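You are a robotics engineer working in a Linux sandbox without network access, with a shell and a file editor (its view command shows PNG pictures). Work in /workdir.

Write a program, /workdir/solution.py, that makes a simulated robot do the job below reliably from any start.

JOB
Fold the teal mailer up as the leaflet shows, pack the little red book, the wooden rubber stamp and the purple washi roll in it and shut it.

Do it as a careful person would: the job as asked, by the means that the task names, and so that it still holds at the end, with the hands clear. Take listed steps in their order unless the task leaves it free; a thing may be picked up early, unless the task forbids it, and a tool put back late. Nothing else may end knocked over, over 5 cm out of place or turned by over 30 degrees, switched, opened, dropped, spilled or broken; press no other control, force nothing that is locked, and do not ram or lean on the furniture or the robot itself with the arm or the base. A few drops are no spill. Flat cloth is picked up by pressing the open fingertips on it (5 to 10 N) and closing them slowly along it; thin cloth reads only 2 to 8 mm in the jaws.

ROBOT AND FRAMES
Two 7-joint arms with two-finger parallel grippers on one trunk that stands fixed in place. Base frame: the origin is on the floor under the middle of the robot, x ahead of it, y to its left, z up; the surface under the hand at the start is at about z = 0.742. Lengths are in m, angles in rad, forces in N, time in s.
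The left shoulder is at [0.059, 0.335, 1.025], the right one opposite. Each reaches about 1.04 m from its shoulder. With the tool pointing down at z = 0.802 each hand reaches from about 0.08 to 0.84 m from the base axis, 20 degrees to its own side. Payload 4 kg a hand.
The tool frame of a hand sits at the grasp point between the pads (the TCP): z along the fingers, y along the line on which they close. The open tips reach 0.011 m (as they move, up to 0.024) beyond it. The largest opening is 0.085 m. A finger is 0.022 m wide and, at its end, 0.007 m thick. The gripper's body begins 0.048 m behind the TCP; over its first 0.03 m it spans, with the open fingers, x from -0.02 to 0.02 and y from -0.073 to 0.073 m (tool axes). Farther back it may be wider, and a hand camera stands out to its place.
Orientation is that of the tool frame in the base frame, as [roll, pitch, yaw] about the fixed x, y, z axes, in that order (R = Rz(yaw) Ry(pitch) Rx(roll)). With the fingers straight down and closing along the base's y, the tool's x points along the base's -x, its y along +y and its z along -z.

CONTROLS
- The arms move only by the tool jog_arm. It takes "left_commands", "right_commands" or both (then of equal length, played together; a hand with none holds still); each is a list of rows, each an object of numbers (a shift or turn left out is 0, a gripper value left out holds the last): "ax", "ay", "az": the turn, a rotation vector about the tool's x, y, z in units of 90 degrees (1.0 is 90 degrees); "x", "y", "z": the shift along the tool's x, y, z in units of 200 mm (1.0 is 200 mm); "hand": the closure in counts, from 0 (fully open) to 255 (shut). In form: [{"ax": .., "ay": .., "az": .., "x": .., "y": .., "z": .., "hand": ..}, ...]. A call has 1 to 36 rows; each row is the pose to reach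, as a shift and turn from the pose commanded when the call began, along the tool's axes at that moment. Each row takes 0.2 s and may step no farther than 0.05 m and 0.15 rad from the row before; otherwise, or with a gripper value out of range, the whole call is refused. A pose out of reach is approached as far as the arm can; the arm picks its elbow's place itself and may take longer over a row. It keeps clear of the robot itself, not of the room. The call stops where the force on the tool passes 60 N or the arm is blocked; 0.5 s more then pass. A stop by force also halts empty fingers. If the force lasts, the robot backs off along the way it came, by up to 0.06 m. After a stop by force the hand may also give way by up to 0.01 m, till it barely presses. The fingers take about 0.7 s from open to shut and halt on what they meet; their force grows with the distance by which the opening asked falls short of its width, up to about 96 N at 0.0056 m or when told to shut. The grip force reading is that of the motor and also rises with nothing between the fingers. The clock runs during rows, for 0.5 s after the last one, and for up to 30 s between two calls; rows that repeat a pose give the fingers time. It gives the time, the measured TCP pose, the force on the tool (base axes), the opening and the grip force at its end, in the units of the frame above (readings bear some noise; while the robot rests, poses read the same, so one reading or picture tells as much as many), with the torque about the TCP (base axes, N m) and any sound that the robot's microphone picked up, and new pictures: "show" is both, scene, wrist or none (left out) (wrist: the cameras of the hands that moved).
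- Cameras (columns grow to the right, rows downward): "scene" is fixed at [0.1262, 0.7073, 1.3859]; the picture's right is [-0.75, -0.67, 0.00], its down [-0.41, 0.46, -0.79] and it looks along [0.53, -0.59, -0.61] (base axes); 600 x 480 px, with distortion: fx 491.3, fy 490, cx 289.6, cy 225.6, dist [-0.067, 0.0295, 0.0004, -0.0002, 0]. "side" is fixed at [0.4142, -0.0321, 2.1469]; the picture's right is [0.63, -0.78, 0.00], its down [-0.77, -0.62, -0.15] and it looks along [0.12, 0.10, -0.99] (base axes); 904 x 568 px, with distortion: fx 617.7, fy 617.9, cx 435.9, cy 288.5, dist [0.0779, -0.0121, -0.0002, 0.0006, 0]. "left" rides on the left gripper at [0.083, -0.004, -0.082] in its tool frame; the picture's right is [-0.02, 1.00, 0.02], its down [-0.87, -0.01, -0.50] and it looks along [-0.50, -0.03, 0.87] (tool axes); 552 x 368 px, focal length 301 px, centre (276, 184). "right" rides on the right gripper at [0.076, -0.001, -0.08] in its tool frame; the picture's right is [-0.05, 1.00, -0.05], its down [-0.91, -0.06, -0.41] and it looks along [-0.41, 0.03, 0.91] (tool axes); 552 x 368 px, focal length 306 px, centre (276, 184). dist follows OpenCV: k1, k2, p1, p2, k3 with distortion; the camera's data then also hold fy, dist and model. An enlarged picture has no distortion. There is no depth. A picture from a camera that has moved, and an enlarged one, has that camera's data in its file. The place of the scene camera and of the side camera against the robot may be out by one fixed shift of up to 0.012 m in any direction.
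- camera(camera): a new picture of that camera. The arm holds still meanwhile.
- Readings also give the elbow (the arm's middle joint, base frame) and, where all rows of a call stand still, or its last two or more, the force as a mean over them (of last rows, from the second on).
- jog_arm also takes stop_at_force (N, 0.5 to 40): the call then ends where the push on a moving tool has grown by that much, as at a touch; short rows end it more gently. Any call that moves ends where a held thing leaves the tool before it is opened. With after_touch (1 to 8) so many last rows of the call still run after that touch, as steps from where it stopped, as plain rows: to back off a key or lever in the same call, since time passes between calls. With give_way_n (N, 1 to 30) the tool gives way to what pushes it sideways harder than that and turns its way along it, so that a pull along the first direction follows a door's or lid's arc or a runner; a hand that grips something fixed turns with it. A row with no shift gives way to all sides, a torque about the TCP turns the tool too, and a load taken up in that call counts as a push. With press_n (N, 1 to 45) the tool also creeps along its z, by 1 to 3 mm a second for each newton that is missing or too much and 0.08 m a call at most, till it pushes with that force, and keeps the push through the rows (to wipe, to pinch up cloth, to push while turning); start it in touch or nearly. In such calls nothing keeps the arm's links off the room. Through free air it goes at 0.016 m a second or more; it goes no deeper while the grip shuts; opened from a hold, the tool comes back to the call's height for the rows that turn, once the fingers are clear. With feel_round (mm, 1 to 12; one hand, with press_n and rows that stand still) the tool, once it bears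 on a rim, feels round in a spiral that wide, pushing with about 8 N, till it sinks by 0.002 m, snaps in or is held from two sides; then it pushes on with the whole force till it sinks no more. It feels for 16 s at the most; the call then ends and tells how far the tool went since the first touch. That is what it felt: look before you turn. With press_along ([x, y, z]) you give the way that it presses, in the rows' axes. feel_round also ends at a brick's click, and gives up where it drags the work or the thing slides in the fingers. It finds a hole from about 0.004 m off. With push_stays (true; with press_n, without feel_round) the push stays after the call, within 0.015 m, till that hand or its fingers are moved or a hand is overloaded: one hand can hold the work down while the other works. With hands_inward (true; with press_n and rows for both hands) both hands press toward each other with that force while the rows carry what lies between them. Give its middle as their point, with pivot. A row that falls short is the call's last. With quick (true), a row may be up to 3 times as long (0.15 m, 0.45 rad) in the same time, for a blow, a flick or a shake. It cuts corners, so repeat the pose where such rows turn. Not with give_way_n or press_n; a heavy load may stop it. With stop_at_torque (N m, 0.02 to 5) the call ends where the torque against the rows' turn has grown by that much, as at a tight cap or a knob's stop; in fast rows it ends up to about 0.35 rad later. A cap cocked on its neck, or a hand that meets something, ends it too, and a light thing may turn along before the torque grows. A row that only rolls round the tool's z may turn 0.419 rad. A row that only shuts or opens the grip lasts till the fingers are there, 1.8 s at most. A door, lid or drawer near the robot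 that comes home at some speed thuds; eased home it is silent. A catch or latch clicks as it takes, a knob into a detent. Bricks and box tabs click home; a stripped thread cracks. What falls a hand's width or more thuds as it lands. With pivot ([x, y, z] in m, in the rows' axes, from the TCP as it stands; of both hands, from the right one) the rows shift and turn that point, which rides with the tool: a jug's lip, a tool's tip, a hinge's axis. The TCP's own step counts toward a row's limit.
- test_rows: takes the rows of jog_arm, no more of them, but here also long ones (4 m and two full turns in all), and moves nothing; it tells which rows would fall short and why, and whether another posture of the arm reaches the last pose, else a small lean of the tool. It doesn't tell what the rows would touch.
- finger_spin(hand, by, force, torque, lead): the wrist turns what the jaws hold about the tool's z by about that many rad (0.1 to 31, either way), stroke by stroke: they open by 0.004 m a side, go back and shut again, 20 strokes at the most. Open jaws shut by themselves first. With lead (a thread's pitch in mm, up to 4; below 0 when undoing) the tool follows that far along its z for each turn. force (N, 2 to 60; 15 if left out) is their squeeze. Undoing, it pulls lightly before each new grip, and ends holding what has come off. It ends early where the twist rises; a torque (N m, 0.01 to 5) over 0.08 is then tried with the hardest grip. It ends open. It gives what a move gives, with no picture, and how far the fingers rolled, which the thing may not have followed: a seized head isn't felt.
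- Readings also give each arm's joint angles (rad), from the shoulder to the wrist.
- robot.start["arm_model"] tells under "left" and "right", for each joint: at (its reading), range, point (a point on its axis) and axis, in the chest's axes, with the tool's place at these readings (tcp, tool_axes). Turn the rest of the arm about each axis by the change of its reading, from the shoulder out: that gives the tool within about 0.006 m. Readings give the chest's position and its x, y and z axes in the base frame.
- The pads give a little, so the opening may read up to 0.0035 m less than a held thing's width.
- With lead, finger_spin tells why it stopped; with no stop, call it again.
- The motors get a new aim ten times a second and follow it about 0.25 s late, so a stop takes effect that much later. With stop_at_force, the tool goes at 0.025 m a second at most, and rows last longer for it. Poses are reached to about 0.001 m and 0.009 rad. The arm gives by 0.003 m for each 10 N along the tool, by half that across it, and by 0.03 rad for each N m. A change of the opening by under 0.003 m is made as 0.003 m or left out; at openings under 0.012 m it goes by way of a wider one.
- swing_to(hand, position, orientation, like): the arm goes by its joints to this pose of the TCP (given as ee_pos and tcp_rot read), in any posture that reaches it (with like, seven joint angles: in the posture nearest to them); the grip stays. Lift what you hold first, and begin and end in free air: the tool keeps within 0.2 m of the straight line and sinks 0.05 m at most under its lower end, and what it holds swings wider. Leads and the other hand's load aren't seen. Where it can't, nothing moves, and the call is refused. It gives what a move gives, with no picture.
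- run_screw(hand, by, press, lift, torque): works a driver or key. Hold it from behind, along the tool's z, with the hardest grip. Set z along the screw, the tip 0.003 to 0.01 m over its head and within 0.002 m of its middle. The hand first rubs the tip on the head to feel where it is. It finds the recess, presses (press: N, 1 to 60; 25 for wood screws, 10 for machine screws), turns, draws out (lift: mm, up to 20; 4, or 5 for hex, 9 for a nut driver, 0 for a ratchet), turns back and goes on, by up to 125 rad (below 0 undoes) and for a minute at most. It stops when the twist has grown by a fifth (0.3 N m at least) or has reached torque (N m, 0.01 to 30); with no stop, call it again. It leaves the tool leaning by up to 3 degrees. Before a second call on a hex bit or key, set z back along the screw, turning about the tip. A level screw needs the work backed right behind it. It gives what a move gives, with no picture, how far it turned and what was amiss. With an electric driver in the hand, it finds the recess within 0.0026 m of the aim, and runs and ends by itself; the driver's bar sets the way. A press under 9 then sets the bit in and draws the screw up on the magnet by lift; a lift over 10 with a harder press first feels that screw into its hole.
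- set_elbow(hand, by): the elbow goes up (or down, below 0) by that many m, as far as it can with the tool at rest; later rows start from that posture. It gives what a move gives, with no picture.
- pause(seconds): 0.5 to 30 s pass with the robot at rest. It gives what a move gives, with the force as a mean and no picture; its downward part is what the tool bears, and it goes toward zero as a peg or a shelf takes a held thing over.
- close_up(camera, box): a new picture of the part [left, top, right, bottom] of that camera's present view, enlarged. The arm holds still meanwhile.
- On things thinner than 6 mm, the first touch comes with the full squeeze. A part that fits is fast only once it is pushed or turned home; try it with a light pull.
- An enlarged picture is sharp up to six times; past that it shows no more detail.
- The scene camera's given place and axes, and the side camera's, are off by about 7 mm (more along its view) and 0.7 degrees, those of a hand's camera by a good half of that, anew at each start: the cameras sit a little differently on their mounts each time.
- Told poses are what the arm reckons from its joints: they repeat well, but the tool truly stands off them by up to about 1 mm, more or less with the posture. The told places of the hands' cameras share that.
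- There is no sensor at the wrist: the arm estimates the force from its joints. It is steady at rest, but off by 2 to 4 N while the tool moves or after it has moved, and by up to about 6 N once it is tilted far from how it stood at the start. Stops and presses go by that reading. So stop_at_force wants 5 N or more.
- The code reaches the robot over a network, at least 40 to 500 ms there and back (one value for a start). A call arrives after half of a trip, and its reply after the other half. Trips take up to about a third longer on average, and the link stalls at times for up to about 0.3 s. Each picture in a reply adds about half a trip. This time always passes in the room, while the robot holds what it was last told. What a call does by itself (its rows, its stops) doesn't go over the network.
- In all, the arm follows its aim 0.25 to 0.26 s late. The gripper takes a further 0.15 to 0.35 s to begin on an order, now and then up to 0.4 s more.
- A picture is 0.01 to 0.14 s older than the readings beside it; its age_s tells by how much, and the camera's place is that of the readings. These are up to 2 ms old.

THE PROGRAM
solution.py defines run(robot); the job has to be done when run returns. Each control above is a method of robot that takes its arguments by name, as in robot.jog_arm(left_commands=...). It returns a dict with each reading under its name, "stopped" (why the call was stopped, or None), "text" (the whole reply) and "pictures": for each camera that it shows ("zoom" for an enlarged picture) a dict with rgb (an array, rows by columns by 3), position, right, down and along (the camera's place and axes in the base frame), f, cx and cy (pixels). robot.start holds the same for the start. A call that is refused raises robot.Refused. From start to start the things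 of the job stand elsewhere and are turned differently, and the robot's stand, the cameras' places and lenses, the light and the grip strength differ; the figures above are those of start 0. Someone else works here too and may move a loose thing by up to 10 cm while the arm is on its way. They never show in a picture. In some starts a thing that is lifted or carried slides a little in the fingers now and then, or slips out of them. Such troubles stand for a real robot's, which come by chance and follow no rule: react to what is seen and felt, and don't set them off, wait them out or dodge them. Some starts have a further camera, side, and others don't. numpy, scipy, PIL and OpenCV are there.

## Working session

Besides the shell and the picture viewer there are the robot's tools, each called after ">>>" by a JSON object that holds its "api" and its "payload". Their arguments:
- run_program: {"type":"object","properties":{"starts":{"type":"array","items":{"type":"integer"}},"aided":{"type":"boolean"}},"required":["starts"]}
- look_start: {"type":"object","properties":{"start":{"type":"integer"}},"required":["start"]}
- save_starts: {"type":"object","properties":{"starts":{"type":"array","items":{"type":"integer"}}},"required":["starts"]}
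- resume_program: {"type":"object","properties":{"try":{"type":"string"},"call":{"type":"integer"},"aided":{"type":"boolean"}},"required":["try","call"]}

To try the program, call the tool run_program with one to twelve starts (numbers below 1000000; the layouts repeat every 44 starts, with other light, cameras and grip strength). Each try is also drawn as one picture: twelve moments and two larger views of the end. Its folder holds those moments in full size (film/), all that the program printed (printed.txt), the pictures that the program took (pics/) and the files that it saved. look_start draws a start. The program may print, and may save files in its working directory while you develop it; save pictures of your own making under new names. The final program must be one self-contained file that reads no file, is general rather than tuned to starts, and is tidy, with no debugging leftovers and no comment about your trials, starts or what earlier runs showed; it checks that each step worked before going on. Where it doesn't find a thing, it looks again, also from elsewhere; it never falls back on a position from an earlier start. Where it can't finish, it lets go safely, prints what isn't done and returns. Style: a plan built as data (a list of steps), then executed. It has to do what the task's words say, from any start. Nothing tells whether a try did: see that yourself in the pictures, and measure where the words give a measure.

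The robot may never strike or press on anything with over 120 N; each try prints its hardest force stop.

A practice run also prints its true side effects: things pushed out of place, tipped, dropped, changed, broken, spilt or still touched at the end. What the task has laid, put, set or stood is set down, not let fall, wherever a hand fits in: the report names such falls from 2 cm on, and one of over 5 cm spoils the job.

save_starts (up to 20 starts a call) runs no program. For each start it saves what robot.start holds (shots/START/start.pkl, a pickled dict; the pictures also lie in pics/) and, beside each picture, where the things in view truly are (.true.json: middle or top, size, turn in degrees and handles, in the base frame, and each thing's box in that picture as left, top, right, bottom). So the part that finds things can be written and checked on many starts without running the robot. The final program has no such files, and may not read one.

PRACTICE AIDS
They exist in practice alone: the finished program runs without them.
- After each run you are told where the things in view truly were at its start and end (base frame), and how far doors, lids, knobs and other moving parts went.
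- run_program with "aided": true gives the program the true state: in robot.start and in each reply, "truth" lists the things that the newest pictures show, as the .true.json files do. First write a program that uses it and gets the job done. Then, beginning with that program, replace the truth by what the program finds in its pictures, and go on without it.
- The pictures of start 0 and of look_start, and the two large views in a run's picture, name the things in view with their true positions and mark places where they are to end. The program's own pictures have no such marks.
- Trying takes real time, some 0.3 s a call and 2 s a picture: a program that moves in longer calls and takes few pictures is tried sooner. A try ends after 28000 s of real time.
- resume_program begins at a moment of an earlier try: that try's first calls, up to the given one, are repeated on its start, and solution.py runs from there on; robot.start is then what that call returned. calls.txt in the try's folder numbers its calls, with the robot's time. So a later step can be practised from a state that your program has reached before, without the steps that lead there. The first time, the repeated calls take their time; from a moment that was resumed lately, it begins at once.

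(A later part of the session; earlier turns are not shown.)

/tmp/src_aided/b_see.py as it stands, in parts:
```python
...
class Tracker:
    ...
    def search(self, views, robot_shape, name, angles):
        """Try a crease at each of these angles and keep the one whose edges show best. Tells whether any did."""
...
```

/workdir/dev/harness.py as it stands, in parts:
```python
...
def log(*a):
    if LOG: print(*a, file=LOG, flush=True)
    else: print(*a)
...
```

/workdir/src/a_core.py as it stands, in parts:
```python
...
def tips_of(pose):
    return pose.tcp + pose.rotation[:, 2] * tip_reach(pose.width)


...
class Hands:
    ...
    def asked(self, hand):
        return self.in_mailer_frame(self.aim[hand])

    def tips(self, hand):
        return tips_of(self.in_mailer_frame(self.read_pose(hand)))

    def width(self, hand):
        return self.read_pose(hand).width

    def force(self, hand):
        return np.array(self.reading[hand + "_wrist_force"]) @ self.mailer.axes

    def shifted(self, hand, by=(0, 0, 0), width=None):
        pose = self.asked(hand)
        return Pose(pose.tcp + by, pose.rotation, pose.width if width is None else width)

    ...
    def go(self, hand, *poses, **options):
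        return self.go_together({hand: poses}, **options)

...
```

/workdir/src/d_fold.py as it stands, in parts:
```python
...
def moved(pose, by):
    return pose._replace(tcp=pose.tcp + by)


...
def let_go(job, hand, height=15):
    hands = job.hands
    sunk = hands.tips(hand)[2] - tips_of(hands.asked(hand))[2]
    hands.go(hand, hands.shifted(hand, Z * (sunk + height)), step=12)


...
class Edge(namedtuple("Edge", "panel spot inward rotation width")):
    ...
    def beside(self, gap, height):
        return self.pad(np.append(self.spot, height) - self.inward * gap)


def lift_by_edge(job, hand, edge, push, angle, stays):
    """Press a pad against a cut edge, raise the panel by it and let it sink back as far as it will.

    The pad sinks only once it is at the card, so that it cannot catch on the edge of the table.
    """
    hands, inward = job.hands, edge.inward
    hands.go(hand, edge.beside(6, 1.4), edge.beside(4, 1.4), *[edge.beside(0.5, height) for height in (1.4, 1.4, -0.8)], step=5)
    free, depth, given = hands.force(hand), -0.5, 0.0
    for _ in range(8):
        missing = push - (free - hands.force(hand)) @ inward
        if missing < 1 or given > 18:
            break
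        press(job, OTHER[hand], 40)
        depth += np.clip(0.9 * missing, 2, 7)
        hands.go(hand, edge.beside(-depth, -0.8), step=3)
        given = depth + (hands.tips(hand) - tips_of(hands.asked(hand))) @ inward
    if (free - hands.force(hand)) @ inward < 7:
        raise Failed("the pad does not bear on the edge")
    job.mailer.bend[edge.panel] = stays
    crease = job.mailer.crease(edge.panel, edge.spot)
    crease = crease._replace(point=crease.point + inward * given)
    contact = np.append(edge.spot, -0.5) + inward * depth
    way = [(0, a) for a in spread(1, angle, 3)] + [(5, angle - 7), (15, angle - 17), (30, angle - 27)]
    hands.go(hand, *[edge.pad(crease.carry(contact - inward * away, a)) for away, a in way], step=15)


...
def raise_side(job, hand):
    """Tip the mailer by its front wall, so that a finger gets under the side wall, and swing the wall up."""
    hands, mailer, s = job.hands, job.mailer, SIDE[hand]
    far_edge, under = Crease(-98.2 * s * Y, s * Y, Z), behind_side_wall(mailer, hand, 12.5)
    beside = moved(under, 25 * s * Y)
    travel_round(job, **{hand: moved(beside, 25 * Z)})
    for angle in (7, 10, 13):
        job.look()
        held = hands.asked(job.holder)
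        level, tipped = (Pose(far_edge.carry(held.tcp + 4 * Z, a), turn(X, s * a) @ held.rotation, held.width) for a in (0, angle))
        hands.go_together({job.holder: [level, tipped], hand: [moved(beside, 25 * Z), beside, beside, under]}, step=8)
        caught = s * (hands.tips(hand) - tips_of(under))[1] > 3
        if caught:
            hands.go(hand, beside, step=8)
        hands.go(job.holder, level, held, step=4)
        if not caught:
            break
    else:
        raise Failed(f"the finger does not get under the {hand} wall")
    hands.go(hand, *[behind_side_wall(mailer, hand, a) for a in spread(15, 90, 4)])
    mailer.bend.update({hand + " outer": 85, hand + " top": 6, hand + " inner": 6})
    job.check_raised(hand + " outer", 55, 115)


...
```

```bash
cd /workdir; cat > dev/lifts <<'E'
#!/usr/bin/env python3
import sys,glob,re
for f in sorted(glob.glob(f'/workdir/runs/{sys.argv[1]}/log.txt')):
    cur=0;o=[]
    for l in open(f):
        if l.startswith('== '): cur=int(l.split()[1])
        elif cur==int(sys.argv[2]):
            if 'lift_by_edge' in l:
                m=re.search(r' e\((\S+) \S+ (\S+)\) F\((\S+) \S+ (\S+)\)',l); o.append(f'{abs(int(m[3]))}/{float(m[2]):.0f}')
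            elif 'LOOK' in l: o.append('L'+re.search(r'moved(\(.*?\))',l)[1]+' '.join(re.findall(r'(?:front|back)=\S+',l)))
            elif '! stopped' in l: o.append('STOP')
    print(f.split('/')[-2][9:],*o)
E
chmod +x dev/lifts; dev/lifts '053*' 5 | cut -c1-260; dev/lifts '053*' 7 | cut -c1-300
```

```text
106 L(1 -0 0) 0/-0 5/-0 9/-1 11/-1 20/-1 2/-46 STOP 6/23 L(17 -0 2)front=13[1] L(-10 -2 0) 1/-1 7/1 11/1 12/1 14/1 1/0 L(8 -1 1)front=29 L(0 -0 0)front=98
113 L(0 -0 -0) 3/2 7/2 14/1 22/1 1/0 L(5 0 1)front=24 L(0 -0 0)front=98
132 L(1 -1 0) 0/0 5/-0 10/-2 12/-2 16/-2 15/-2 17/-2 3/-52 STOP 10/20 L(20 0 2) L(-11 -1 0) 0/-0 4/-2 8/-2 11/-2 14/-2 1/-58 STOP 3/19 L(11 -0 1) 2/0 5/-1 14/-2 2/-59 STOP 7/20 L(4 -0 1) 1/-1 7/-1 16/-1 20/-2 0/-57 STOP 11/19 L(5 -1 1) L(-11 -1 0) 0/-0 3/-1 8/
138 L(0 -0 0) 1/-0 9/-0 13/-0 15/-1 17/-1 1/-0 L(8 1 1)front=26 L(-0 -1 0)front=98
144 L(0 0 -0) 0/2 7/2 15/1 18/1 1/0 L(0 0 0)front=26 L(0 -0 0)front=98
158 L(0 0 -0) 1/2 5/1 13/0 18/0 3/1 L(0 -0 0)front=27 L(0 -0 0)front=98
49 L(0 0 -0) 1/2 7/2 12/2 16/1 14/1 15/1 1/-0 L(16 0 2)front=26 L(-2 -1 0) L(3 -1 1)front=95
54 L(0 -0 0) 0/1 6/1 17/1 18/1 2/0 L(0 0 0)front=27 L(0 0 0)front=98
65 L(0 0 0) 1/2 6/2 11/1 13/1 16/1 20/1 1/-0 L(14 1 1)front=25 L(0 -0 0)front=98
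69 L(0 -0 -0) 0/2 5/2 10/1 14/1 17/1 17/1 18/1 0/0 L(10 0 1)front=24 L(-0 -1 1)front=97
72 L(0 -0 0) 0/2 6/1 12/1 14/1 15/0 17/0 20/0 1/-0 L(13 2 1)front=26 L(-0 -0 0)front=98
75 L(0 -0 -0) 1/0 6/0 9/1 16/1 15/1 18/0 20/0 0/0 L(12 -0 2)front=26 L(-0 -0 0)front=98
106 L(-2 2 0) 1/2 10/3 13/4 2/1 L(1 0 0) 1/2 8/3 16/5 1/0 L(-0 0 0)back=11 L(0 -0 0)back=39
113 L(-0 2 0) 1/2 10/1 16/3 1/0 L(0 0 -0) 1/2 7/2 16/4 1/0 L(0 0 -0)back=11 L(0 -0 0)back=40
132
138 L(-2 0 0) 1/3 6/4 3/4 3/4 L(0 0 -0) 2/2 12/2 19/4 0/6 STOP L(0 0 0)back=3[-0] L(0 0 -0) 2/2 10/2 19/4 25/5 1/-2 L(1 -0 -0)back=8[5] L(0 0 0)back=36[33]
144 L(-0 -0 -0) 1/2 10/2 14/3 2/0 L(0 0 -0) 0/1 7/2 1/4 STOP 16/4 18/4 2/-0 L(-0 -0 0)back=10 L(0 0 -0)back=38
158 L(0 0 -0) 2/2 11/2 17/3 1/0 L(0 0 -0)back=4[-0] 1/2 9/2 17/4 20/4 1/-1 L(0 0 -0)back=11[7] L(0 0 0)back=40[35]
49 L(2 2 -0) 1/2 11/2 15/3 0/-9 STOP L(-0 0 0) L(2 2 -0) 0/2 8/2 14/3 16/4 2/-1 L(-2 0 0)back=12 L(0 -0 0)back=43
54 L(1 0 -0) 2/2 11/2 16/4 3/-0 L(0 1 -0)back=4[-0] 2/2 8/2 16/4 20/6 1/-0 L(0 0 -0)back=11[6] L(1 0 0)back=39[34]
65 L(-4 2 0) 2/1 8/1 12/2 1/1 L(0 1 -0) 1/2 6/2 14/4 16/5 2/1 L(-0 0 0)back=11[8] L(0 0 0)back=40[37]
69 L(-1 6 0) 1/2 9/2 14/3 1/1 L(-1 1 0) 2/2 9/4 14/4 17/5 19/5 1/1 L(-1 -1 -1)back=10[7] L(1 0 0)back=37[34]
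72 L(-2 2 0) 0/2 8/2 15/3 1/-0 L(-0 0 -0)back=3[-0] 1/2 7/2 1/5 STOP 13/4 16/5 3/-0 L(-1 0 0)back=11[8] L(0 -0 0)back=40[36]
75 L(-3 5 0) 3/2 6/2 7/2 12/3 2/0 L(-1 1 0) 3/2 6/2 10/4 15/4 0/-1 L(-1 0 0)back=12[8] L(0 -0 0)back=41[38]
```

```bash
cd /workdir; dev/s 53 132 5 5 | sed 's/lift_by_edge//' | cut -c1-140 | tail -14;  dev/s 53 132 3 4 | tail -9; dev/s 53 106 5 5 | sed 's/lift_by_edge//' | cut -c1-140 | head -14; for c in 24 44 82; do dev/v 53:132:$c; cp /tmp/a.png /tmp/a$c.png; done; python3 -c "
import cv2,numpy as np
cv2.imwrite('/tmp/a.png',np.vstack([cv2.imread(f'/tmp/a{c}.png')[:420] for c in (24,44,82)]))"
```

```text
86 124s  lF(-5 6 40) R(-106.7 -30.8 0.6) e(-3.3 -0.7 -1.4) F(-3 -1 2) w45.6 g2
87 125s  lF(-1 4 36) R(-102.0 -31.4 0.6) e(-5.6 -1.3 -1.4) F(-8 -2 2) w45.9 g4
88 126s press L(57.6 12.4 8.1) e(4.3 -0.3 20.0) F(-2 5 40) w0.0 rF(-8 -2 2)
89 127s  lF(1 4 39) R(-99.9 -31.2 1.1) e(-9.6 -1.1 -1.0) F(-15 -4 5) w46.8 g9
90 129s  R(-94.5 -32.2 10.9) e(3.2 -2.0 -54.1) F(0 0 0) w45.3 J(1.1 0.9 0.2 1.4 -0.2 0.8 -2.0)
   ! stopped in row 5 (right hand): the held thing left the tool
91 135s  L(61.8 12.8 8.2) e(8.3 0.2 20.0) F(4 5 39) w0.0 R(-99.2 -29.4 65.4) e(-1.9 0.5 0.4) F(1 0 -0) w45.3
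94 LOOK(13 -1 1) 1.00
95 138s go_freely lF(4 5 39) R(-119.2 -29.2 17.6) e(-1.5 0.8 -0.2) F(0 1 0) w45.3
^^^^^^^^^^^^^^^^^^^^^^^^^^^^^^^^^^^^^^^^^^^^
  File "solution.py", line 912, in start_crease
    raise Failed(f"the {edge.panel} wall would not lift")
<run_path>.Failed: the front wall would not lift

9 18s survey L(34.6 69.6 16.4) e(-0.3 -0.4 0.4) F(0 -1 1) w0.0 R(-35.5 -169.9 15.8) e(-0.5 0.2 -0.2) F(0 -0 0) w0.0
10 20s survey L(34.3 69.6 1.2) e(-0.6 -0.3 2.2) F(0 0 6) w0.0 R(-35.1 -169.9 1.4) e(-0.1 0.1 2.4) F(0 1 5) w0.0
11 21s press L(34.2 69.6 1.0) e(-0.7 -0.3 5.2) F(-2 1 12) w0.0
12 22s press lF(-1 1 11) R(-35.1 -169.9 1.4) e(-0.1 0.1 6.1) F(-2 0 11) w0.0
13 23s survey L(34.8 70.0 55.3) e(-0.1 0.0 -0.5) F(1 1 -1) w0.0 R(-35.4 -169.7 55.1) e(-0.4 0.3 -0.2) F(-1 -1 1) w0.0
== 4 turn the blank to face the robot
14 25s go_freely L(76.5 164.1 17.1) e(-1.4 -0.0 -0.4) F(0 -1 0) w0.0 R(-78.4 -164.0 17.1) e(-0.4 0.0 -0.4) F(-2 1 2) w0.0
15 29s square_up L(23.5 216.3 52.9) e(-1.1 -0.2 0.4) F(1 0 0) w0.0 R(-58.4 -134.9 52.9) e(-0.4 -0.1 0.4) F(0 1 -1) w0.0
18 LOOK(-1 -5 0) 0.98 zerr-0.8
# 053_start106
== 5 raise the front wall
18 33s go_freely L(41.3 12.2 15.5) e(-0.8 0.2 -0.3) F(-1 0 -1) w0.0 R(-118.0 -30.5 17.4) e(-0.3 -0.5 -0.4) F(-1 -1 4) w45.2
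19 35s hold_down L(42.1 12.0 8.4) e(-0.0 0.2 15.5) F(-9 5 28) w0.0
20 36s press L(42.1 12.1 8.3) e(-0.1 0.3 20.6) F(-11 6 38) w0.0
23 LOOK(1 0 0) 0.98
24 38s  lF(-11 6 38) R(-111.3 -29.6 1.9) e(-1.1 0.3 -0.1) F(0 -1 1) w45.2
25 40s  lF(-9 5 37) R(-107.0 -30.3 1.6) e(-3.7 -0.3 -0.5) F(-5 -2 2) w45.6 g2
26 41s  lF(-6 4 34) R(-103.4 -30.4 0.9) e(-6.9 -0.3 -1.2) F(-9 -3 4) w46.0 g4
27 42s press L(45.6 12.3 8.3) e(4.1 0.3 23.1) F(-7 4 40) w0.0 rF(-9 -3 4)
28 43s  lF(-1 5 38) R(-98.6 -30.2 0.8) e(-9.0 -0.2 -1.2) F(-11 -3 5) w45.6 g7
29 44s  lF(-1 4 38) R(-98.3 -30.4 0.7) e(-14.7 -0.3 -1.4) F(-20 -6 9) w46.4 g12
30 46s  R(-91.0 -31.0 10.1) e(5.1 -0.8 -46.4) F(-2 0 3) w44.5 J(1.1 0.9 0.3 1.3 -0.3 0.9 -2.0)
   ! stopped in row 6 (right hand): the held thing left the tool
```

View /tmp/a.png

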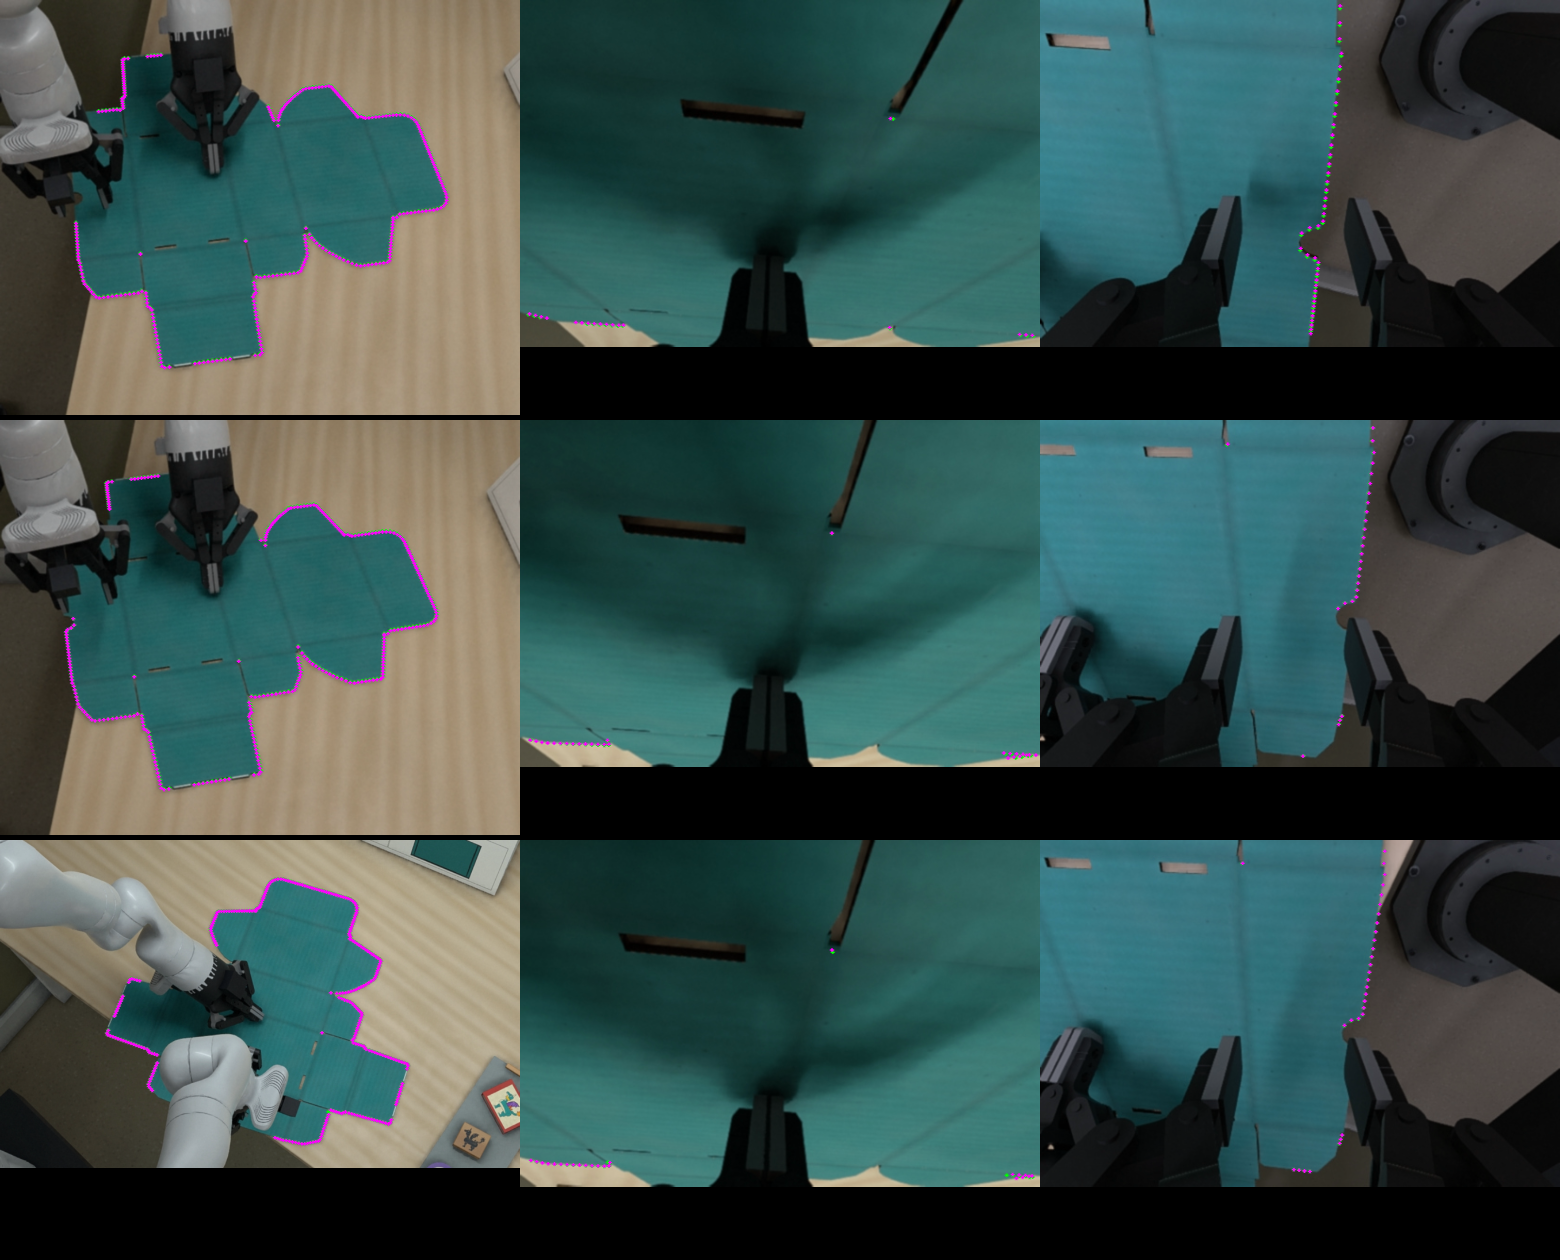

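```bash
cd /workdir; python3 - <<'E'
def sub(f,a,b):
    s=open(f).read(); assert s.count(a)==1,(f,a,s.count(a)); open(f,'w').write(s.replace(a,b))
f='src/d_fold.py'
sub(f,'''    The pad sinks only once it is at the card, so that it cannot catch on the edge of the table.
''','''    Where the card juts out over the table's edge, the pad is kept high enough not to catch on that.
''')
sub(f,'free, depth, given = hands.force(hand), -0.5, 0.0','free, depth, given, height = hands.force(hand), -0.5, 0.0, -0.8')
sub(f,'''        hands.go(hand, edge.beside(-depth, -0.8), step=3)
        given = depth + (hands.tips(hand) - tips_of(hands.asked(hand))) @ inward
''','''        height = max(height, 0.7 - hands.held_off(hand)[2])
        hands.go(hand, edge.beside(-depth, height), step=3)
        given = depth + hands.held_off(hand) @ inward
''')
sub(f,'contact = np.append(edge.spot, -0.5) + inward * depth','contact = np.append(edge.spot, height + 0.3) + inward * depth')
sub(f,'''    hands = job.hands
    sunk = hands.tips(hand)[2] - tips_of(hands.asked(hand))[2]
    hands.go(hand, hands.shifted(hand, Z * (sunk + height)), step=12)''','''    hands = job.hands
    hands.go(hand, hands.shifted(hand, Z * (hands.held_off(hand)[2] + height)), step=12)''')
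sub(f,'caught = s * (hands.tips(hand) - tips_of(under))[1] > 3','caught = s * hands.held_off(hand)[1] > 3')
sub('src/a_core.py','''    def width(self, hand):''','''    def held_off(self, hand):
        """How far the fingertips are from where they were sent."""
        return self.tips(hand) - tips_of(self.asked(hand))

    def width(self, hand):''')
E
sed -n '/^def lift_by_edge/,/^def against/p' src/d_fold.py; SIDE=1 dev/b2 7
```

```text
def lift_by_edge(job, hand, edge, push, angle, stays):
    """Press a pad against a cut edge, raise the panel by it and let it sink back as far as it will.

    Where the card juts out over the table's edge, the pad is kept high enough not to catch on that.
    """
    hands, inward = job.hands, edge.inward
    hands.go(hand, edge.beside(6, 1.4), edge.beside(4, 1.4), *[edge.beside(0.5, height) for height in (1.4, 1.4, -0.8)], step=5)
    free, depth, given, height = hands.force(hand), -0.5, 0.0, -0.8
    for _ in range(8):
        missing = push - (free - hands.force(hand)) @ inward
        if missing < 1 or given > 18:
            break
        press(job, OTHER[hand], 40)
        depth += np.clip(0.9 * missing, 2, 7)
        height = max(height, 0.7 - hands.held_off(hand)[2])
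        hands.go(hand, edge.beside(-depth, height), step=3)
        given = depth + hands.held_off(hand) @ inward
    if (free - hands.force(hand)) @ inward < 7:
        raise Failed("the pad does not bear on the edge")
    job.mailer.bend[edge.panel] = stays
    crease = job.mailer.crease(edge.panel, edge.spot)
    crease = crease._replace(point=crease.point + inward * given)
    contact = np.append(edge.spot, height + 0.3) + inward * depth
    way = [(0, a) for a in spread(1, angle, 3)] + [(5, angle - 7), (15, angle - 17), (30, angle - 27)]
    hands.go(hand, *[edge.pad(crease.carry(contact - inward * away, a)) for away, a in way], step=15)


def start_crease(job, hand, edge, on_floor, push, angle, enough):
    """While the other hand holds the floor down, lift a flat panel till it stays far enough up for a finger to get behind it."""
    hands, other = job.hands, OTHER[hand]
    travel(job, 100, **{hand: edge.beside(8, 15), other: on_floor})
    hold_down(job, other, 40)
    place = job.mailer.origin.copy()
    for attempt in range(5):
        with suppress(Failed):
            lift_by_edge(job, hand, edge, push, angle + 4 * (attempt > 0), 2 * enough)
        lifted = job.stands(edge.panel, enough, 70)
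        slid = np.linalg.norm(job.mailer.origin - place) > 16
        if slid or hands.force(other)[2] < 20:
            let_go(job, other)
            hands.go_freely({other: [on_floor]})
            hold_down(job, other, 40)
            place = job.mailer.origin.copy()
        if lifted:
            return
        push *= 0.7 if slid or push > 20 else 1.3
        travel(job, 100, **{hand: edge.beside(8, 15)})
    raise Failed(f"the {edge.panel} wall would not lift")


def against(crease, angle, radius, rotation):
```

>>> {"api": "run_program", "payload": {"starts": [132,106,138,176,69,150], "aided": true}}

```text
start 132: the program ran to its end; ended at 140 s after 84 calls; force stops 0; side effects: mailer is still touched; picture: runs/054_start132/film.png
truly, at the start (base frame, m): teal mailer middle [0.489, 0.172, 0.743], turned -82.0 degrees; little red book middle [0.691, -0.164, 0.755], turned -112.0 degrees; teal mailer inside top [0.493, 0.172, 0.745], turned -82.0 degrees; wooden rubber stamp middle [0.609, -0.157, 0.756], turned -76.0 degrees; purple washi roll middle [0.526, -0.159, 0.755], turned 110.0 degrees; teal mailer back wall middle [0.584, 0.185, 0.743], turned to -0.0 degrees (shut 90.0, open 0.0); teal mailer left outer wall middle [0.471, 0.306, 0.743], turned to -0.0 degrees (shut 90.0, open 0.0); teal mailer left back ear middle [0.567, 0.305, 0.743], turned to 0.0 degrees (shut 90.0, open 0.0); teal mailer front wall middle [0.395, 0.159, 0.743], turned to -0.0 degrees (shut 90.0, open 0.0); teal mailer left wall top middle [0.466, 0.345, 0.743], turned to 0.0 degrees (shut 90.0, open 0.0); teal mailer left front ear middle [0.38, 0.28, 0.743], turned to -0.0 degrees (shut 90.0, open 0.0); order board middle [0.607, -0.17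, 0.748], turned -82.0 degrees; teal mailer right outer wall middle [0.507, 0.038, 0.743], turned to -0.0 degrees (shut 90.0, open 0.0); teal mailer right back ear middle [0.599, 0.064, 0.743], turned to 0.0 degrees (shut 90.0, open 0.0); teal mailer lid middle [0.677, 0.197, 0.743], turned to -0.0 degrees (shut 90.0, open 0.0); teal mailer left inner wall middle [0.461, 0.384, 0.743], turned to 0.0 degrees (shut 90.0, open 0.0)
truly, at the end (base frame, m): teal mailer middle [0.481, 0.212, 0.743], turned -66.0 degrees; little red book middle [0.691, -0.164, 0.755], turned -112.0 degrees; teal mailer inside top [0.485, 0.213, 0.745], turned -66.0 degrees; wooden rubber stamp middle [0.609, -0.157, 0.756], turned -76.0 degrees; purple washi roll middle [0.526, -0.159, 0.755], turned 110.0 degrees; teal mailer front wall middle [0.429, 0.189, 0.779], turned to 93.5 degrees (shut 90.0, open 0.0); teal mailer left lid wing middle [0.574, 0.377, 0.834], turned to 1.4 degrees (shut 90.0, open 0.0); teal mailer back wall middle [0.562, 0.247, 0.766], turned to 38.1 degrees (shut 90.0, open 0.0); teal mailer tuck flap middle [0.671, 0.295, 0.905], turned to -0.1 degrees (shut 90.0, open 0.0); teal mailer right front ear middle [0.458, 0.077, 0.779], turned to -44.1 degrees (shut 90.0, open 0.0); teal mailer left front ear middle [0.366, 0.286, 0.779], turned to -44.1 degrees (shut 90.0, open 0.0); teal mailer right outer wall middle [0.535, 0.088, 0.743], turned to 0.0 degrees (shut 90.0, open 0.0); teal mailer lid middle [0.62, 0.272, 0.834], turned to 14.2 degrees (shut 90.0, open 0.0); teal mailer left outer wall middle [0.427, 0.336, 0.743], turned to 0.0 degrees (shut 90.0, open 0.0); teal mailer right back ear middle [0.609, 0.135, 0.765], turned to 0.1 degrees (shut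 90.0, open 0.0); teal mailer left back ear middle [0.512, 0.358, 0.765], turned to 0.1 degrees (shut 90.0, open 0.0)
truly, parts that move: teal mailer back wall turns from 90 (shut) to 0 (open) degrees: -0 at the start, -0 to 82.1 on the way, 38.1 at the end; teal mailer left outer wall turns from 90 (shut) to 0 (open) degrees: -0 at the start, -0 to 0.1 on the way, 0 at the end; teal mailer left back ear turns from 90 (shut) to 0 (open) degrees: 0 at the start, 0 to 0.1 on the way, 0.1 at the end; teal mailer front wall turns from 90 (shut) to 0 (open) degrees: -0 at the start, -0 to 161.3 on the way, 93.5 at the end; teal mailer left wall top turns from 90 (shut) to 0 (open) degrees: 0 at the start, 0 to 0 on the way, -0 at the end; teal mailer left front ear turns from 90 (shut) to 0 (open) degrees: -0 at the start, -78.1 to -0 on the way, -44.1 at the end; teal mailer right outer wall turns from 90 (shut) to 0 (open) degrees: -0 at the start, -0 to 0.1 on the way, 0 at the end; teal mailer right back ear turns from 90 (shut) to 0 (open) degrees: 0 at the start, 0 to 0.1 on the way, 0.1 at the end

start 106: the program ran to its end; ended at 145 s after 94 calls; force stops 0; side effects: mailer is still touched; picture: runs/054_start106/film.png
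truly, at the start (base frame, m): teal mailer middle [0.576, 0.203, 0.75], turned -114.0 degrees; little red book middle [0.661, -0.212, 0.762], turned -91.0 degrees; teal mailer inside top [0.579, 0.201, 0.751], turned -114.0 degrees; wooden rubber stamp middle [0.589, -0.181, 0.763], turned 118.0 degrees; purple washi roll middle [0.515, -0.177, 0.762], turned -175.0 degrees; teal mailer front wall middle [0.488, 0.241, 0.75], turned to 0.0 degrees (shut 90.0, open 0.0); teal mailer right front ear middle [0.441, 0.13, 0.75], turned to -0.0 degrees (shut 90.0, open 0.0); order board middle [0.587, -0.19, 0.756], turned -94.0 degrees; teal mailer left front ear middle [0.538, 0.352, 0.75], turned to -0.0 degrees (shut 90.0, open 0.0); teal mailer right outer wall middle [0.521, 0.079, 0.75], turned to -0.0 degrees (shut 90.0, open 0.0); teal mailer left outer wall middle [0.63, 0.327, 0.75], turned to -0.0 degrees (shut 90.0, open 0.0); teal mailer back wall middle [0.663, 0.164, 0.75], turned to -0.0 degrees (shut 90.0, open 0.0); teal mailer right wall top middle [0.505, 0.043, 0.75], turned to 0.0 degrees (shut 90.0, open 0.0); teal mailer right back ear middle [0.613, 0.054, 0.75], turned to 0.0 degrees (shut 90.0, open 0.0); teal mailer left wall top middle [0.646, 0.363, 0.75], turned to 0.0 degrees (shut 90.0, open 0.0); teal mailer right inner wall middle [0.489, 0.007, 0.75], turned to 0.0 degrees (shut 90.0, open 0.0)
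truly, at the end (base frame, m): teal mailer middle [0.526, 0.21, 0.75], turned -66.0 degrees; little red book middle [0.661, -0.212, 0.762], turned -91.0 degrees; teal mailer inside top [0.53, 0.212, 0.751], turned -66.0 degrees; wooden rubber stamp middle [0.589, -0.181, 0.763], turned 118.0 degrees; purple washi roll middle [0.515, -0.177, 0.762], turned -175.0 degrees; teal mailer front wall middle [0.474, 0.187, 0.786], turned to 93.7 degrees (shut 90.0, open 0.0); teal mailer left lid wing middle [0.621, 0.377, 0.836], turned to 1.4 degrees (shut 90.0, open 0.0); teal mailer back wall middle [0.608, 0.246, 0.77], turned to 33.6 degrees (shut 90.0, open 0.0); teal mailer tuck flap middle [0.719, 0.295, 0.906], turned to -1.1 degrees (shut 90.0, open 0.0); teal mailer right front ear middle [0.503, 0.075, 0.786], turned to -43.6 degrees (shut 90.0, open 0.0); teal mailer left front ear middle [0.411, 0.284, 0.786], turned to -43.6 degrees (shut 90.0, open 0.0); teal mailer right outer wall middle [0.58, 0.087, 0.75], turned to 0.0 degrees (shut 90.0, open 0.0); teal mailer left outer wall middle [0.471, 0.333, 0.75], turned to 0.0 degrees (shut 90.0, open 0.0); teal mailer lid middle [0.668, 0.273, 0.835], turned to 18.5 degrees (shut 90.0, open 0.0); teal mailer right back ear middle [0.656, 0.135, 0.769], turned to 0.1 degrees (shut 90.0, open 0.0); teal mailer left back ear middle [0.558, 0.357, 0.769], turned to 0.1 degrees (shut 90.0, open 0.0)
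truly, parts that move: teal mailer front wall turns from 90 (shut) to 0 (open) degrees: 0 at the start, 0 to 161.1 on the way, 93.7 at the end; teal mailer right front ear turns from 90 (shut) to 0 (open) degrees: -0 at the start, -77.5 to -0 on the way, -43.6 at the end; teal mailer left front ear turns from 90 (shut) to 0 (open) degrees: -0 at the start, -77.5 to -0 on the way, -43.6 at the end; teal mailer right outer wall turns from 90 (shut) to 0 (open) degrees: -0 at the start, -0 to 0.1 on the way, 0 at the end; teal mailer left outer wall turns from 90 (shut) to 0 (open) degrees: -0 at the start, -0 to 0.1 on the way, 0 at the end; teal mailer back wall turns from 90 (shut) to 0 (open) degrees: -0 at the start, -0 to 75.6 on the way, 33.6 at the end; teal mailer right wall top turns from 90 (shut) to 0 (open) degrees: 0 at the start, 0 to 0.1 on the way, 0.1 at the end; teal mailer right back ear turns from 90 (shut) to 0 (open) degrees: 0 at the start, 0 to 0.1 on the way, 0.1 at the end

start 138: the program ran to its end; ended at 111 s after 69 calls; force stops 0; side effects: mailer is still touched; picture: runs/054_start138/film.png
truly, at the start (base frame, m): teal mailer middle [0.488, 0.225, 0.735], turned -90.0 degrees; little red book middle [0.645, -0.223, 0.747], turned 87.0 degrees; teal mailer inside top [0.492, 0.225, 0.736], turned -90.0 degrees; wooden rubber stamp middle [0.557, -0.21, 0.748], turned 165.0 degrees; purple washi roll middle [0.483, -0.219, 0.748], turned -2.0 degrees; teal mailer back wall middle [0.583, 0.225, 0.735], turned to -0.0 degrees (shut 90.0, open 0.0); teal mailer left back ear middle [0.583, 0.346, 0.735], turned to 0.0 degrees (shut 90.0, open 0.0); teal mailer lid middle [0.677, 0.224, 0.735], turned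 to -0.0 degrees (shut 90.0, open 0.0); teal mailer left outer wall middle [0.489, 0.36, 0.735], turned to -0.0 degrees (shut 90.0, open 0.0); teal mailer left lid wing middle [0.678, 0.338, 0.735], turned to 0.0 degrees (shut 90.0, open 0.0); teal mailer left wall top middle [0.489, 0.4, 0.735], turned to 0.0 degrees (shut 90.0, open 0.0); teal mailer right back ear middle [0.581, 0.103, 0.735], turned to -0.0 degrees (shut 90.0, open 0.0); teal mailer front wall middle [0.392, 0.226, 0.735], turned to -0.0 degrees (shut 90.0, open 0.0); teal mailer left inner wall middle [0.489, 0.439, 0.735], turned to 0.0 degrees (shut 90.0, open 0.0); teal mailer left front ear middle [0.394, 0.347, 0.735], turned to -0.0 degrees (shut 90.0, open 0.0); teal mailer right lid wing middle [0.676, 0.11, 0.735], turned to 0.0 degrees (shut 90.0, open 0.0)
truly, at the end (base frame, m): teal mailer middle [0.475, 0.226, 0.735], turned -69.0 degrees; little red book middle [0.645, -0.223, 0.747], turned 87.0 degrees; teal mailer inside top [0.478, 0.227, 0.736], turned -69.0 degrees; wooden rubber stamp middle [0.557, -0.21, 0.748], turned 165.0 degrees; purple washi roll middle [0.483, -0.219, 0.748], turned -2.0 degrees; teal mailer front wall middle [0.423, 0.205, 0.771], turned to 96.2 degrees (shut 90.0, open 0.0); teal mailer left lid wing middle [0.577, 0.389, 0.821], turned to 1.4 degrees (shut 90.0, open 0.0); teal mailer back wall middle [0.557, 0.258, 0.756], turned to 35.8 degrees (shut 90.0, open 0.0); teal mailer tuck flap middle [0.675, 0.304, 0.889], turned to -0.0 degrees (shut 90.0, open 0.0); teal mailer right front ear middle [0.447, 0.093, 0.772], turned to -44.5 degrees (shut 90.0, open 0.0); teal mailer left front ear middle [0.364, 0.305, 0.772], turned to -44.5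 degrees (shut 90.0, open 0.0); teal mailer right outer wall middle [0.524, 0.1, 0.735], turned to 0.0 degrees (shut 90.0, open 0.0); teal mailer left outer wall middle [0.425, 0.351, 0.735], turned to 0.0 degrees (shut 90.0, open 0.0); teal mailer lid middle [0.62, 0.282, 0.821], turned to 13.3 degrees (shut 90.0, open 0.0); teal mailer right back ear middle [0.6, 0.144, 0.755], turned to 0.1 degrees (shut 90.0, open 0.0); teal mailer left back ear middle [0.512, 0.37, 0.755], turned to 0.1 degrees (shut 90.0, open 0.0)
truly, parts that move: teal mailer back wall turns from 90 (shut) to 0 (open) degrees: -0 at the start, -0 to 80.3 on the way, 35.8 at the end; teal mailer left back ear turns from 90 (shut) to 0 (open) degrees: 0 at the start, 0 to 0.1 on the way, 0.1 at the end; teal mailer lid turns from 90 (shut) to 0 (open) degrees: -0 at the start, -0 to 30.1 on the way, 13.3 at the end; teal mailer left outer wall turns from 90 (shut) to 0 (open) degrees: -0 at the start, -0 to 0.1 on the way, 0 at the end; teal mailer left lid wing turns from 90 (shut) to 0 (open) degrees: 0 at the start, 0 to 6.7 on the way, 1.4 at the end; teal mailer left wall top turns from 90 (shut) to 0 (open) degrees: 0 at the start, 0 to 0.1 on the way, 0 at the end; teal mailer right back ear turns from 90 (shut) to 0 (open) degrees: -0 at the start, -0 to 0.1 on the way, 0.1 at the end; teal mailer front wall turns from 90 (shut) to 0 (open) degrees: -0 at the start, -0 to 161.5 on the way, 96.2 at the end

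start 176: the program ran to its end; ended at 140 s after 77 calls; force stops 0; side effects: mailer is still touched; picture: runs/054_start176/film.png
truly, at the start (base frame, m): teal mailer middle [0.489, 0.172, 0.743], turned -82.0 degrees; little red book middle [0.691, -0.164, 0.755], turned -112.0 degrees; teal mailer inside top [0.493, 0.172, 0.745], turned -82.0 degrees; wooden rubber stamp middle [0.609, -0.157, 0.756], turned -76.0 degrees; purple washi roll middle [0.526, -0.159, 0.755], turned 110.0 degrees; order board middle [0.607, -0.17, 0.748], turned -82.0 degrees; teal mailer right inner wall middle [0.518, -0.04, 0.743], turned to 0.0 degrees (shut 90.0, open 0.0); teal mailer right wall top middle [0.513, -0.001, 0.743], turned to 0.0 degrees (shut 90.0, open 0.0); teal mailer front wall middle [0.395, 0.159, 0.743], turned to -0.0 degrees (shut 90.0, open 0.0); teal mailer right front ear middle [0.412, 0.039, 0.743], turned to -0.0 degrees (shut 90.0, open 0.0); teal mailer right outer wall middle [0.507, 0.038, 0.743], turned to -0.0 degrees (shut 90.0, open 0.0); teal mailer left front ear middle [0.38, 0.28, 0.743], turned to -0.0 degrees (shut 90.0, open 0.0); teal mailer back wall middle [0.584, 0.185, 0.743], turned to -0.0 degrees (shut 90.0, open 0.0); teal mailer left outer wall middle [0.471, 0.306, 0.743], turned to -0.0 degrees (shut 90.0, open 0.0); teal mailer right back ear middle [0.599, 0.064, 0.743], turned to 0.0 degrees (shut 90.0, open 0.0); teal mailer left wall top middle [0.466, 0.345, 0.743], turned to 0.0 degrees (shut 90.0, open 0.0)
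truly, at the end (base frame, m): teal mailer middle [0.476, 0.21, 0.743], turned -68.0 degrees; little red book middle [0.691, -0.164, 0.755], turned -112.0 degrees; teal mailer inside top [0.48, 0.211, 0.745], turned -68.0 degrees; wooden rubber stamp middle [0.609, -0.157, 0.756], turned -76.0 degrees; purple washi roll middle [0.526, -0.159, 0.755], turned 110.0 degrees; teal mailer front wall middle [0.425, 0.189, 0.779], turned to 96.4 degrees (shut 90.0, open 0.0); teal mailer left lid wing middle [0.575, 0.372, 0.833], turned to 1.4 degrees (shut 90.0, open 0.0); teal mailer back wall middle [0.558, 0.242, 0.765], turned to 37.0 degrees (shut 90.0, open 0.0); teal mailer tuck flap middle [0.669, 0.286, 0.904], turned to -0.1 degrees (shut 90.0, open 0.0); teal mailer right front ear middle [0.45, 0.077, 0.78], turned to -44.8 degrees (shut 90.0, open 0.0); teal mailer left front ear middle [0.366, 0.288, 0.78], turned to -44.8 degrees (shut 90.0, open 0.0); teal mailer right outer wall middle [0.526, 0.084, 0.743], turned to 0.0 degrees (shut 90.0, open 0.0); teal mailer left outer wall middle [0.427, 0.335, 0.743], turned to 0.0 degrees (shut 90.0, open 0.0); teal mailer lid middle [0.618, 0.266, 0.833], turned to 15.6 degrees (shut 90.0, open 0.0); teal mailer right back ear middle [0.602, 0.129, 0.764], turned to 0.0 degrees (shut 90.0, open 0.0); teal mailer left back ear middle [0.513, 0.355, 0.764], turned to 0.1 degrees (shut 90.0, open 0.0)
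truly, parts that move: teal mailer right inner wall turns from 90 (shut) to 0 (open) degrees: 0 at the start, 0 to 0 on the way, -0 at the end; teal mailer right wall top turns from 90 (shut) to 0 (open) degrees: 0 at the start, 0 to 0.1 on the way, 0.1 at the end; teal mailer front wall turns from 90 (shut) to 0 (open) degrees: -0 at the start, -0 to 161.6 on the way, 96.4 at the end; teal mailer right front ear turns from 90 (shut) to 0 (open) degrees: -0 at the start, -78.9 to -0 on the way, -44.8 at the end; teal mailer right outer wall turns from 90 (shut) to 0 (open) degrees: -0 at the start, -0 to 0.2 on the way, 0 at the end; teal mailer left front ear turns from 90 (shut) to 0 (open) degrees: -0 at the start, -78.9 to 0.1 on the way, -44.8 at the end; teal mailer back wall turns from 90 (shut) to 0 (open) degrees: -0 at the start, -0 to 79.8 on the way, 37 at the end; teal mailer left outer wall turns from 90 (shut) to 0 (open) degrees: -0 at the start, -0 to 0.1 on the way, 0 at the end

start 69: the program ran to its end; ended at 143 s after 79 calls; force stops 0; side effects: mailer is still touched; picture: runs/054_start69/film.png
truly, at the start (base frame, m): teal mailer middle [0.446, 0.297, 0.744], turned -77.0 degrees; little red book middle [0.575, -0.17, 0.757], turned -45.0 degrees; teal mailer inside top [0.45, 0.297, 0.746], turned -77.0 degrees; wooden rubber stamp middle [0.504, -0.123, 0.757], turned 11.0 degrees; purple washi roll middle [0.427, -0.131, 0.757], turned -33.0 degrees; teal mailer back wall middle [0.539, 0.318, 0.744], turned to -0.0 degrees (shut 90.0, open 0.0); teal mailer right outer wall middle [0.475, 0.165, 0.744], turned to -0.0 degrees (shut 90.0, open 0.0); teal mailer right back ear middle [0.564, 0.199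, 0.744], turned to 0.0 degrees (shut 90.0, open 0.0); order board middle [0.502, -0.149, 0.75], turned -96.0 degrees; teal mailer front wall middle [0.353, 0.276, 0.744], turned to 0.0 degrees (shut 90.0, open 0.0); teal mailer right wall top middle [0.484, 0.126, 0.744], turned to 0.0 degrees (shut 90.0, open 0.0); teal mailer right front ear middle [0.381, 0.158, 0.744], turned to -0.0 degrees (shut 90.0, open 0.0); teal mailer right inner wall middle [0.493, 0.088, 0.744], turned to 0.0 degrees (shut 90.0, open 0.0); teal mailer lid middle [0.631, 0.338, 0.744], turned to -0.0 degrees (shut 90.0, open 0.0); teal mailer right lid wing middle [0.656, 0.227, 0.744], turned to 0.0 degrees (shut 90.0, open 0.0); teal mailer left back ear middle [0.511, 0.436, 0.744], turned to 0.0 degrees (shut 90.0, open 0.0)
truly, at the end (base frame, m): teal mailer middle [0.431, 0.283, 0.744], turned -68.0 degrees; little red book middle [0.575, -0.17, 0.757], turned -45.0 degrees; teal mailer inside top [0.435, 0.284, 0.746], turned -68.0 degrees; wooden rubber stamp middle [0.504, -0.123, 0.757], turned 11.0 degrees; purple washi roll middle [0.427, -0.131, 0.757], turned -33.0 degrees; teal mailer front wall middle [0.38, 0.262, 0.78], turned to 96.2 degrees (shut 90.0, open 0.0); teal mailer left lid wing middle [0.529, 0.446, 0.833], turned to 1.4 degrees (shut 90.0, open 0.0); teal mailer back wall middle [0.513, 0.316, 0.766], turned to 36.0 degrees (shut 90.0, open 0.0); teal mailer tuck flap middle [0.625, 0.362, 0.903], turned to -0.1 degrees (shut 90.0, open 0.0); teal mailer right front ear middle [0.406, 0.149, 0.781], turned to -44.7 degrees (shut 90.0, open 0.0); teal mailer left front ear middle [0.32, 0.36, 0.781], turned to -44.7 degrees (shut 90.0, open 0.0); teal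 mailer right outer wall middle [0.482, 0.158, 0.744], turned to 0.0 degrees (shut 90.0, open 0.0); teal mailer left outer wall middle [0.38, 0.407, 0.744], turned to 0.0 degrees (shut 90.0, open 0.0); teal mailer lid middle [0.573, 0.341, 0.832], turned to 15.8 degrees (shut 90.0, open 0.0); teal mailer right back ear middle [0.558, 0.203, 0.765], turned to 0.0 degrees (shut 90.0, open 0.0); teal mailer left back ear middle [0.466, 0.428, 0.765], turned to 0.0 degrees (shut 90.0, open 0.0)
truly, parts that move: teal mailer back wall turns from 90 (shut) to 0 (open) degrees: -0 at the start, -0 to 79.3 on the way, 36 at the end; teal mailer right outer wall turns from 90 (shut) to 0 (open) degrees: -0 at the start, -0 to 0.1 on the way, 0 at the end; teal mailer right back ear turns from 90 (shut) to 0 (open) degrees: 0 at the start, 0 to 0.1 on the way, 0 at the end; teal mailer front wall turns from 90 (shut) to 0 (open) degrees: 0 at the start, 0 to 161.5 on the way, 96.2 at the end; teal mailer right wall top turns from 90 (shut) to 0 (open) degrees: 0 at the start, 0 to 0 on the way, 0 at the end; teal mailer right front ear turns from 90 (shut) to 0 (open) degrees: -0 at the start, -78.8 to -0 on the way, -44.7 at the end; teal mailer right inner wall turns from 90 (shut) to 0 (open) degrees: 0 at the start, 0 to 0 on the way, -0 at the end; teal mailer lid turns from 90 (shut) to 0 (open) degrees: -0 at the start, -0 to 32.6 on the way, 15.8 at the end

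start 150: the program ran to its end; ended at 142 s after 83 calls; force stops 0; side effects: mailer is still touched; picture: runs/054_start150/film.png
truly, at the start (base frame, m): teal mailer middle [0.576, 0.203, 0.75], turned -114.0 degrees; little red book middle [0.661, -0.212, 0.762], turned -91.0 degrees; teal mailer inside top [0.579, 0.201, 0.751], turned -114.0 degrees; wooden rubber stamp middle [0.589, -0.181, 0.763], turned 118.0 degrees; purple washi roll middle [0.515, -0.177, 0.762], turned -175.0 degrees; teal mailer front wall middle [0.488, 0.241, 0.75], turned to 0.0 degrees (shut 90.0, open 0.0); teal mailer right front ear middle [0.441, 0.13, 0.75], turned to -0.0 degrees (shut 90.0, open 0.0); order board middle [0.587, -0.19, 0.756], turned -94.0 degrees; teal mailer right outer wall middle [0.521, 0.079, 0.75], turned to -0.0 degrees (shut 90.0, open 0.0); teal mailer right wall top middle [0.505, 0.043, 0.75], turned to 0.0 degrees (shut 90.0, open 0.0); teal mailer back wall middle [0.663, 0.164, 0.75], turned to -0.0 degrees (shut 90.0, open 0.0); teal mailer left front ear middle [0.538, 0.352, 0.75], turned to -0.0 degrees (shut 90.0, open 0.0); teal mailer right back ear middle [0.613, 0.054, 0.75], turned to 0.0 degrees (shut 90.0, open 0.0); teal mailer left outer wall middle [0.63, 0.327, 0.75], turned to -0.0 degrees (shut 90.0, open 0.0); teal mailer right inner wall middle [0.489, 0.007, 0.75], turned to 0.0 degrees (shut 90.0, open 0.0); teal mailer left wall top middle [0.646, 0.363, 0.75], turned to 0.0 degrees (shut 90.0, open 0.0)
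truly, at the end (base frame, m): teal mailer middle [0.523, 0.21, 0.75], turned -69.0 degrees; little red book middle [0.661, -0.212, 0.762], turned -91.0 degrees; teal mailer inside top [0.527, 0.211, 0.751], turned -69.0 degrees; wooden rubber stamp middle [0.589, -0.181, 0.763], turned 118.0 degrees; purple washi roll middle [0.515, -0.177, 0.762], turned -175.0 degrees; teal mailer front wall middle [0.472, 0.19, 0.786], turned to 96.3 degrees (shut 90.0, open 0.0); teal mailer left lid wing middle [0.627, 0.371, 0.836], turned to 1.4 degrees (shut 90.0, open 0.0); teal mailer back wall middle [0.607, 0.241, 0.77], turned to 33.4 degrees (shut 90.0, open 0.0); teal mailer tuck flap middle [0.719, 0.284, 0.907], turned to -0.1 degrees (shut 90.0, open 0.0); teal mailer right front ear middle [0.495, 0.077, 0.787], turned to -44.6 degrees (shut 90.0, open 0.0); teal mailer left front ear middle [0.414, 0.29, 0.787], turned to -44.6 degrees (shut 90.0, open 0.0); teal mailer right outer wall middle [0.571, 0.083, 0.75], turned to 0.0 degrees (shut 90.0, open 0.0); teal mailer left outer wall middle [0.475, 0.336, 0.75], turned to 0.0 degrees (shut 90.0, open 0.0); teal mailer lid middle [0.668, 0.265, 0.835], turned to 19.1 degrees (shut 90.0, open 0.0); teal mailer right back ear middle [0.649, 0.127, 0.769], turned to 0.1 degrees (shut 90.0, open 0.0); teal mailer left back ear middle [0.563, 0.354, 0.769], turned to 0.1 degrees (shut 90.0, open 0.0)
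truly, parts that move: teal mailer front wall turns from 90 (shut) to 0 (open) degrees: 0 at the start, 0 to 161.5 on the way, 96.3 at the end; teal mailer right front ear turns from 90 (shut) to 0 (open) degrees: -0 at the start, -78.8 to -0 on the way, -44.6 at the end; teal mailer right outer wall turns from 90 (shut) to 0 (open) degrees: -0 at the start, -0 to 0.1 on the way, 0 at the end; teal mailer right wall top turns from 90 (shut) to 0 (open) degrees: 0 at the start, 0 to 0.2 on the way, 0.2 at the end; teal mailer back wall turns from 90 (shut) to 0 (open) degrees: -0 at the start, -0 to 74.8 on the way, 33.4 at the end; teal mailer left front ear turns from 90 (shut) to 0 (open) degrees: -0 at the start, -78.8 to 0.1 on the way, -44.6 at the end; teal mailer right back ear turns from 90 (shut) to 0 (open) degrees: 0 at the start, 0 to 0.1 on the way, 0.1 at the end; teal mailer left outer wall turns from 90 (shut) to 0 (open) degrees: -0 at the start, -0 to 0.1 on the way, 0 at the end
```

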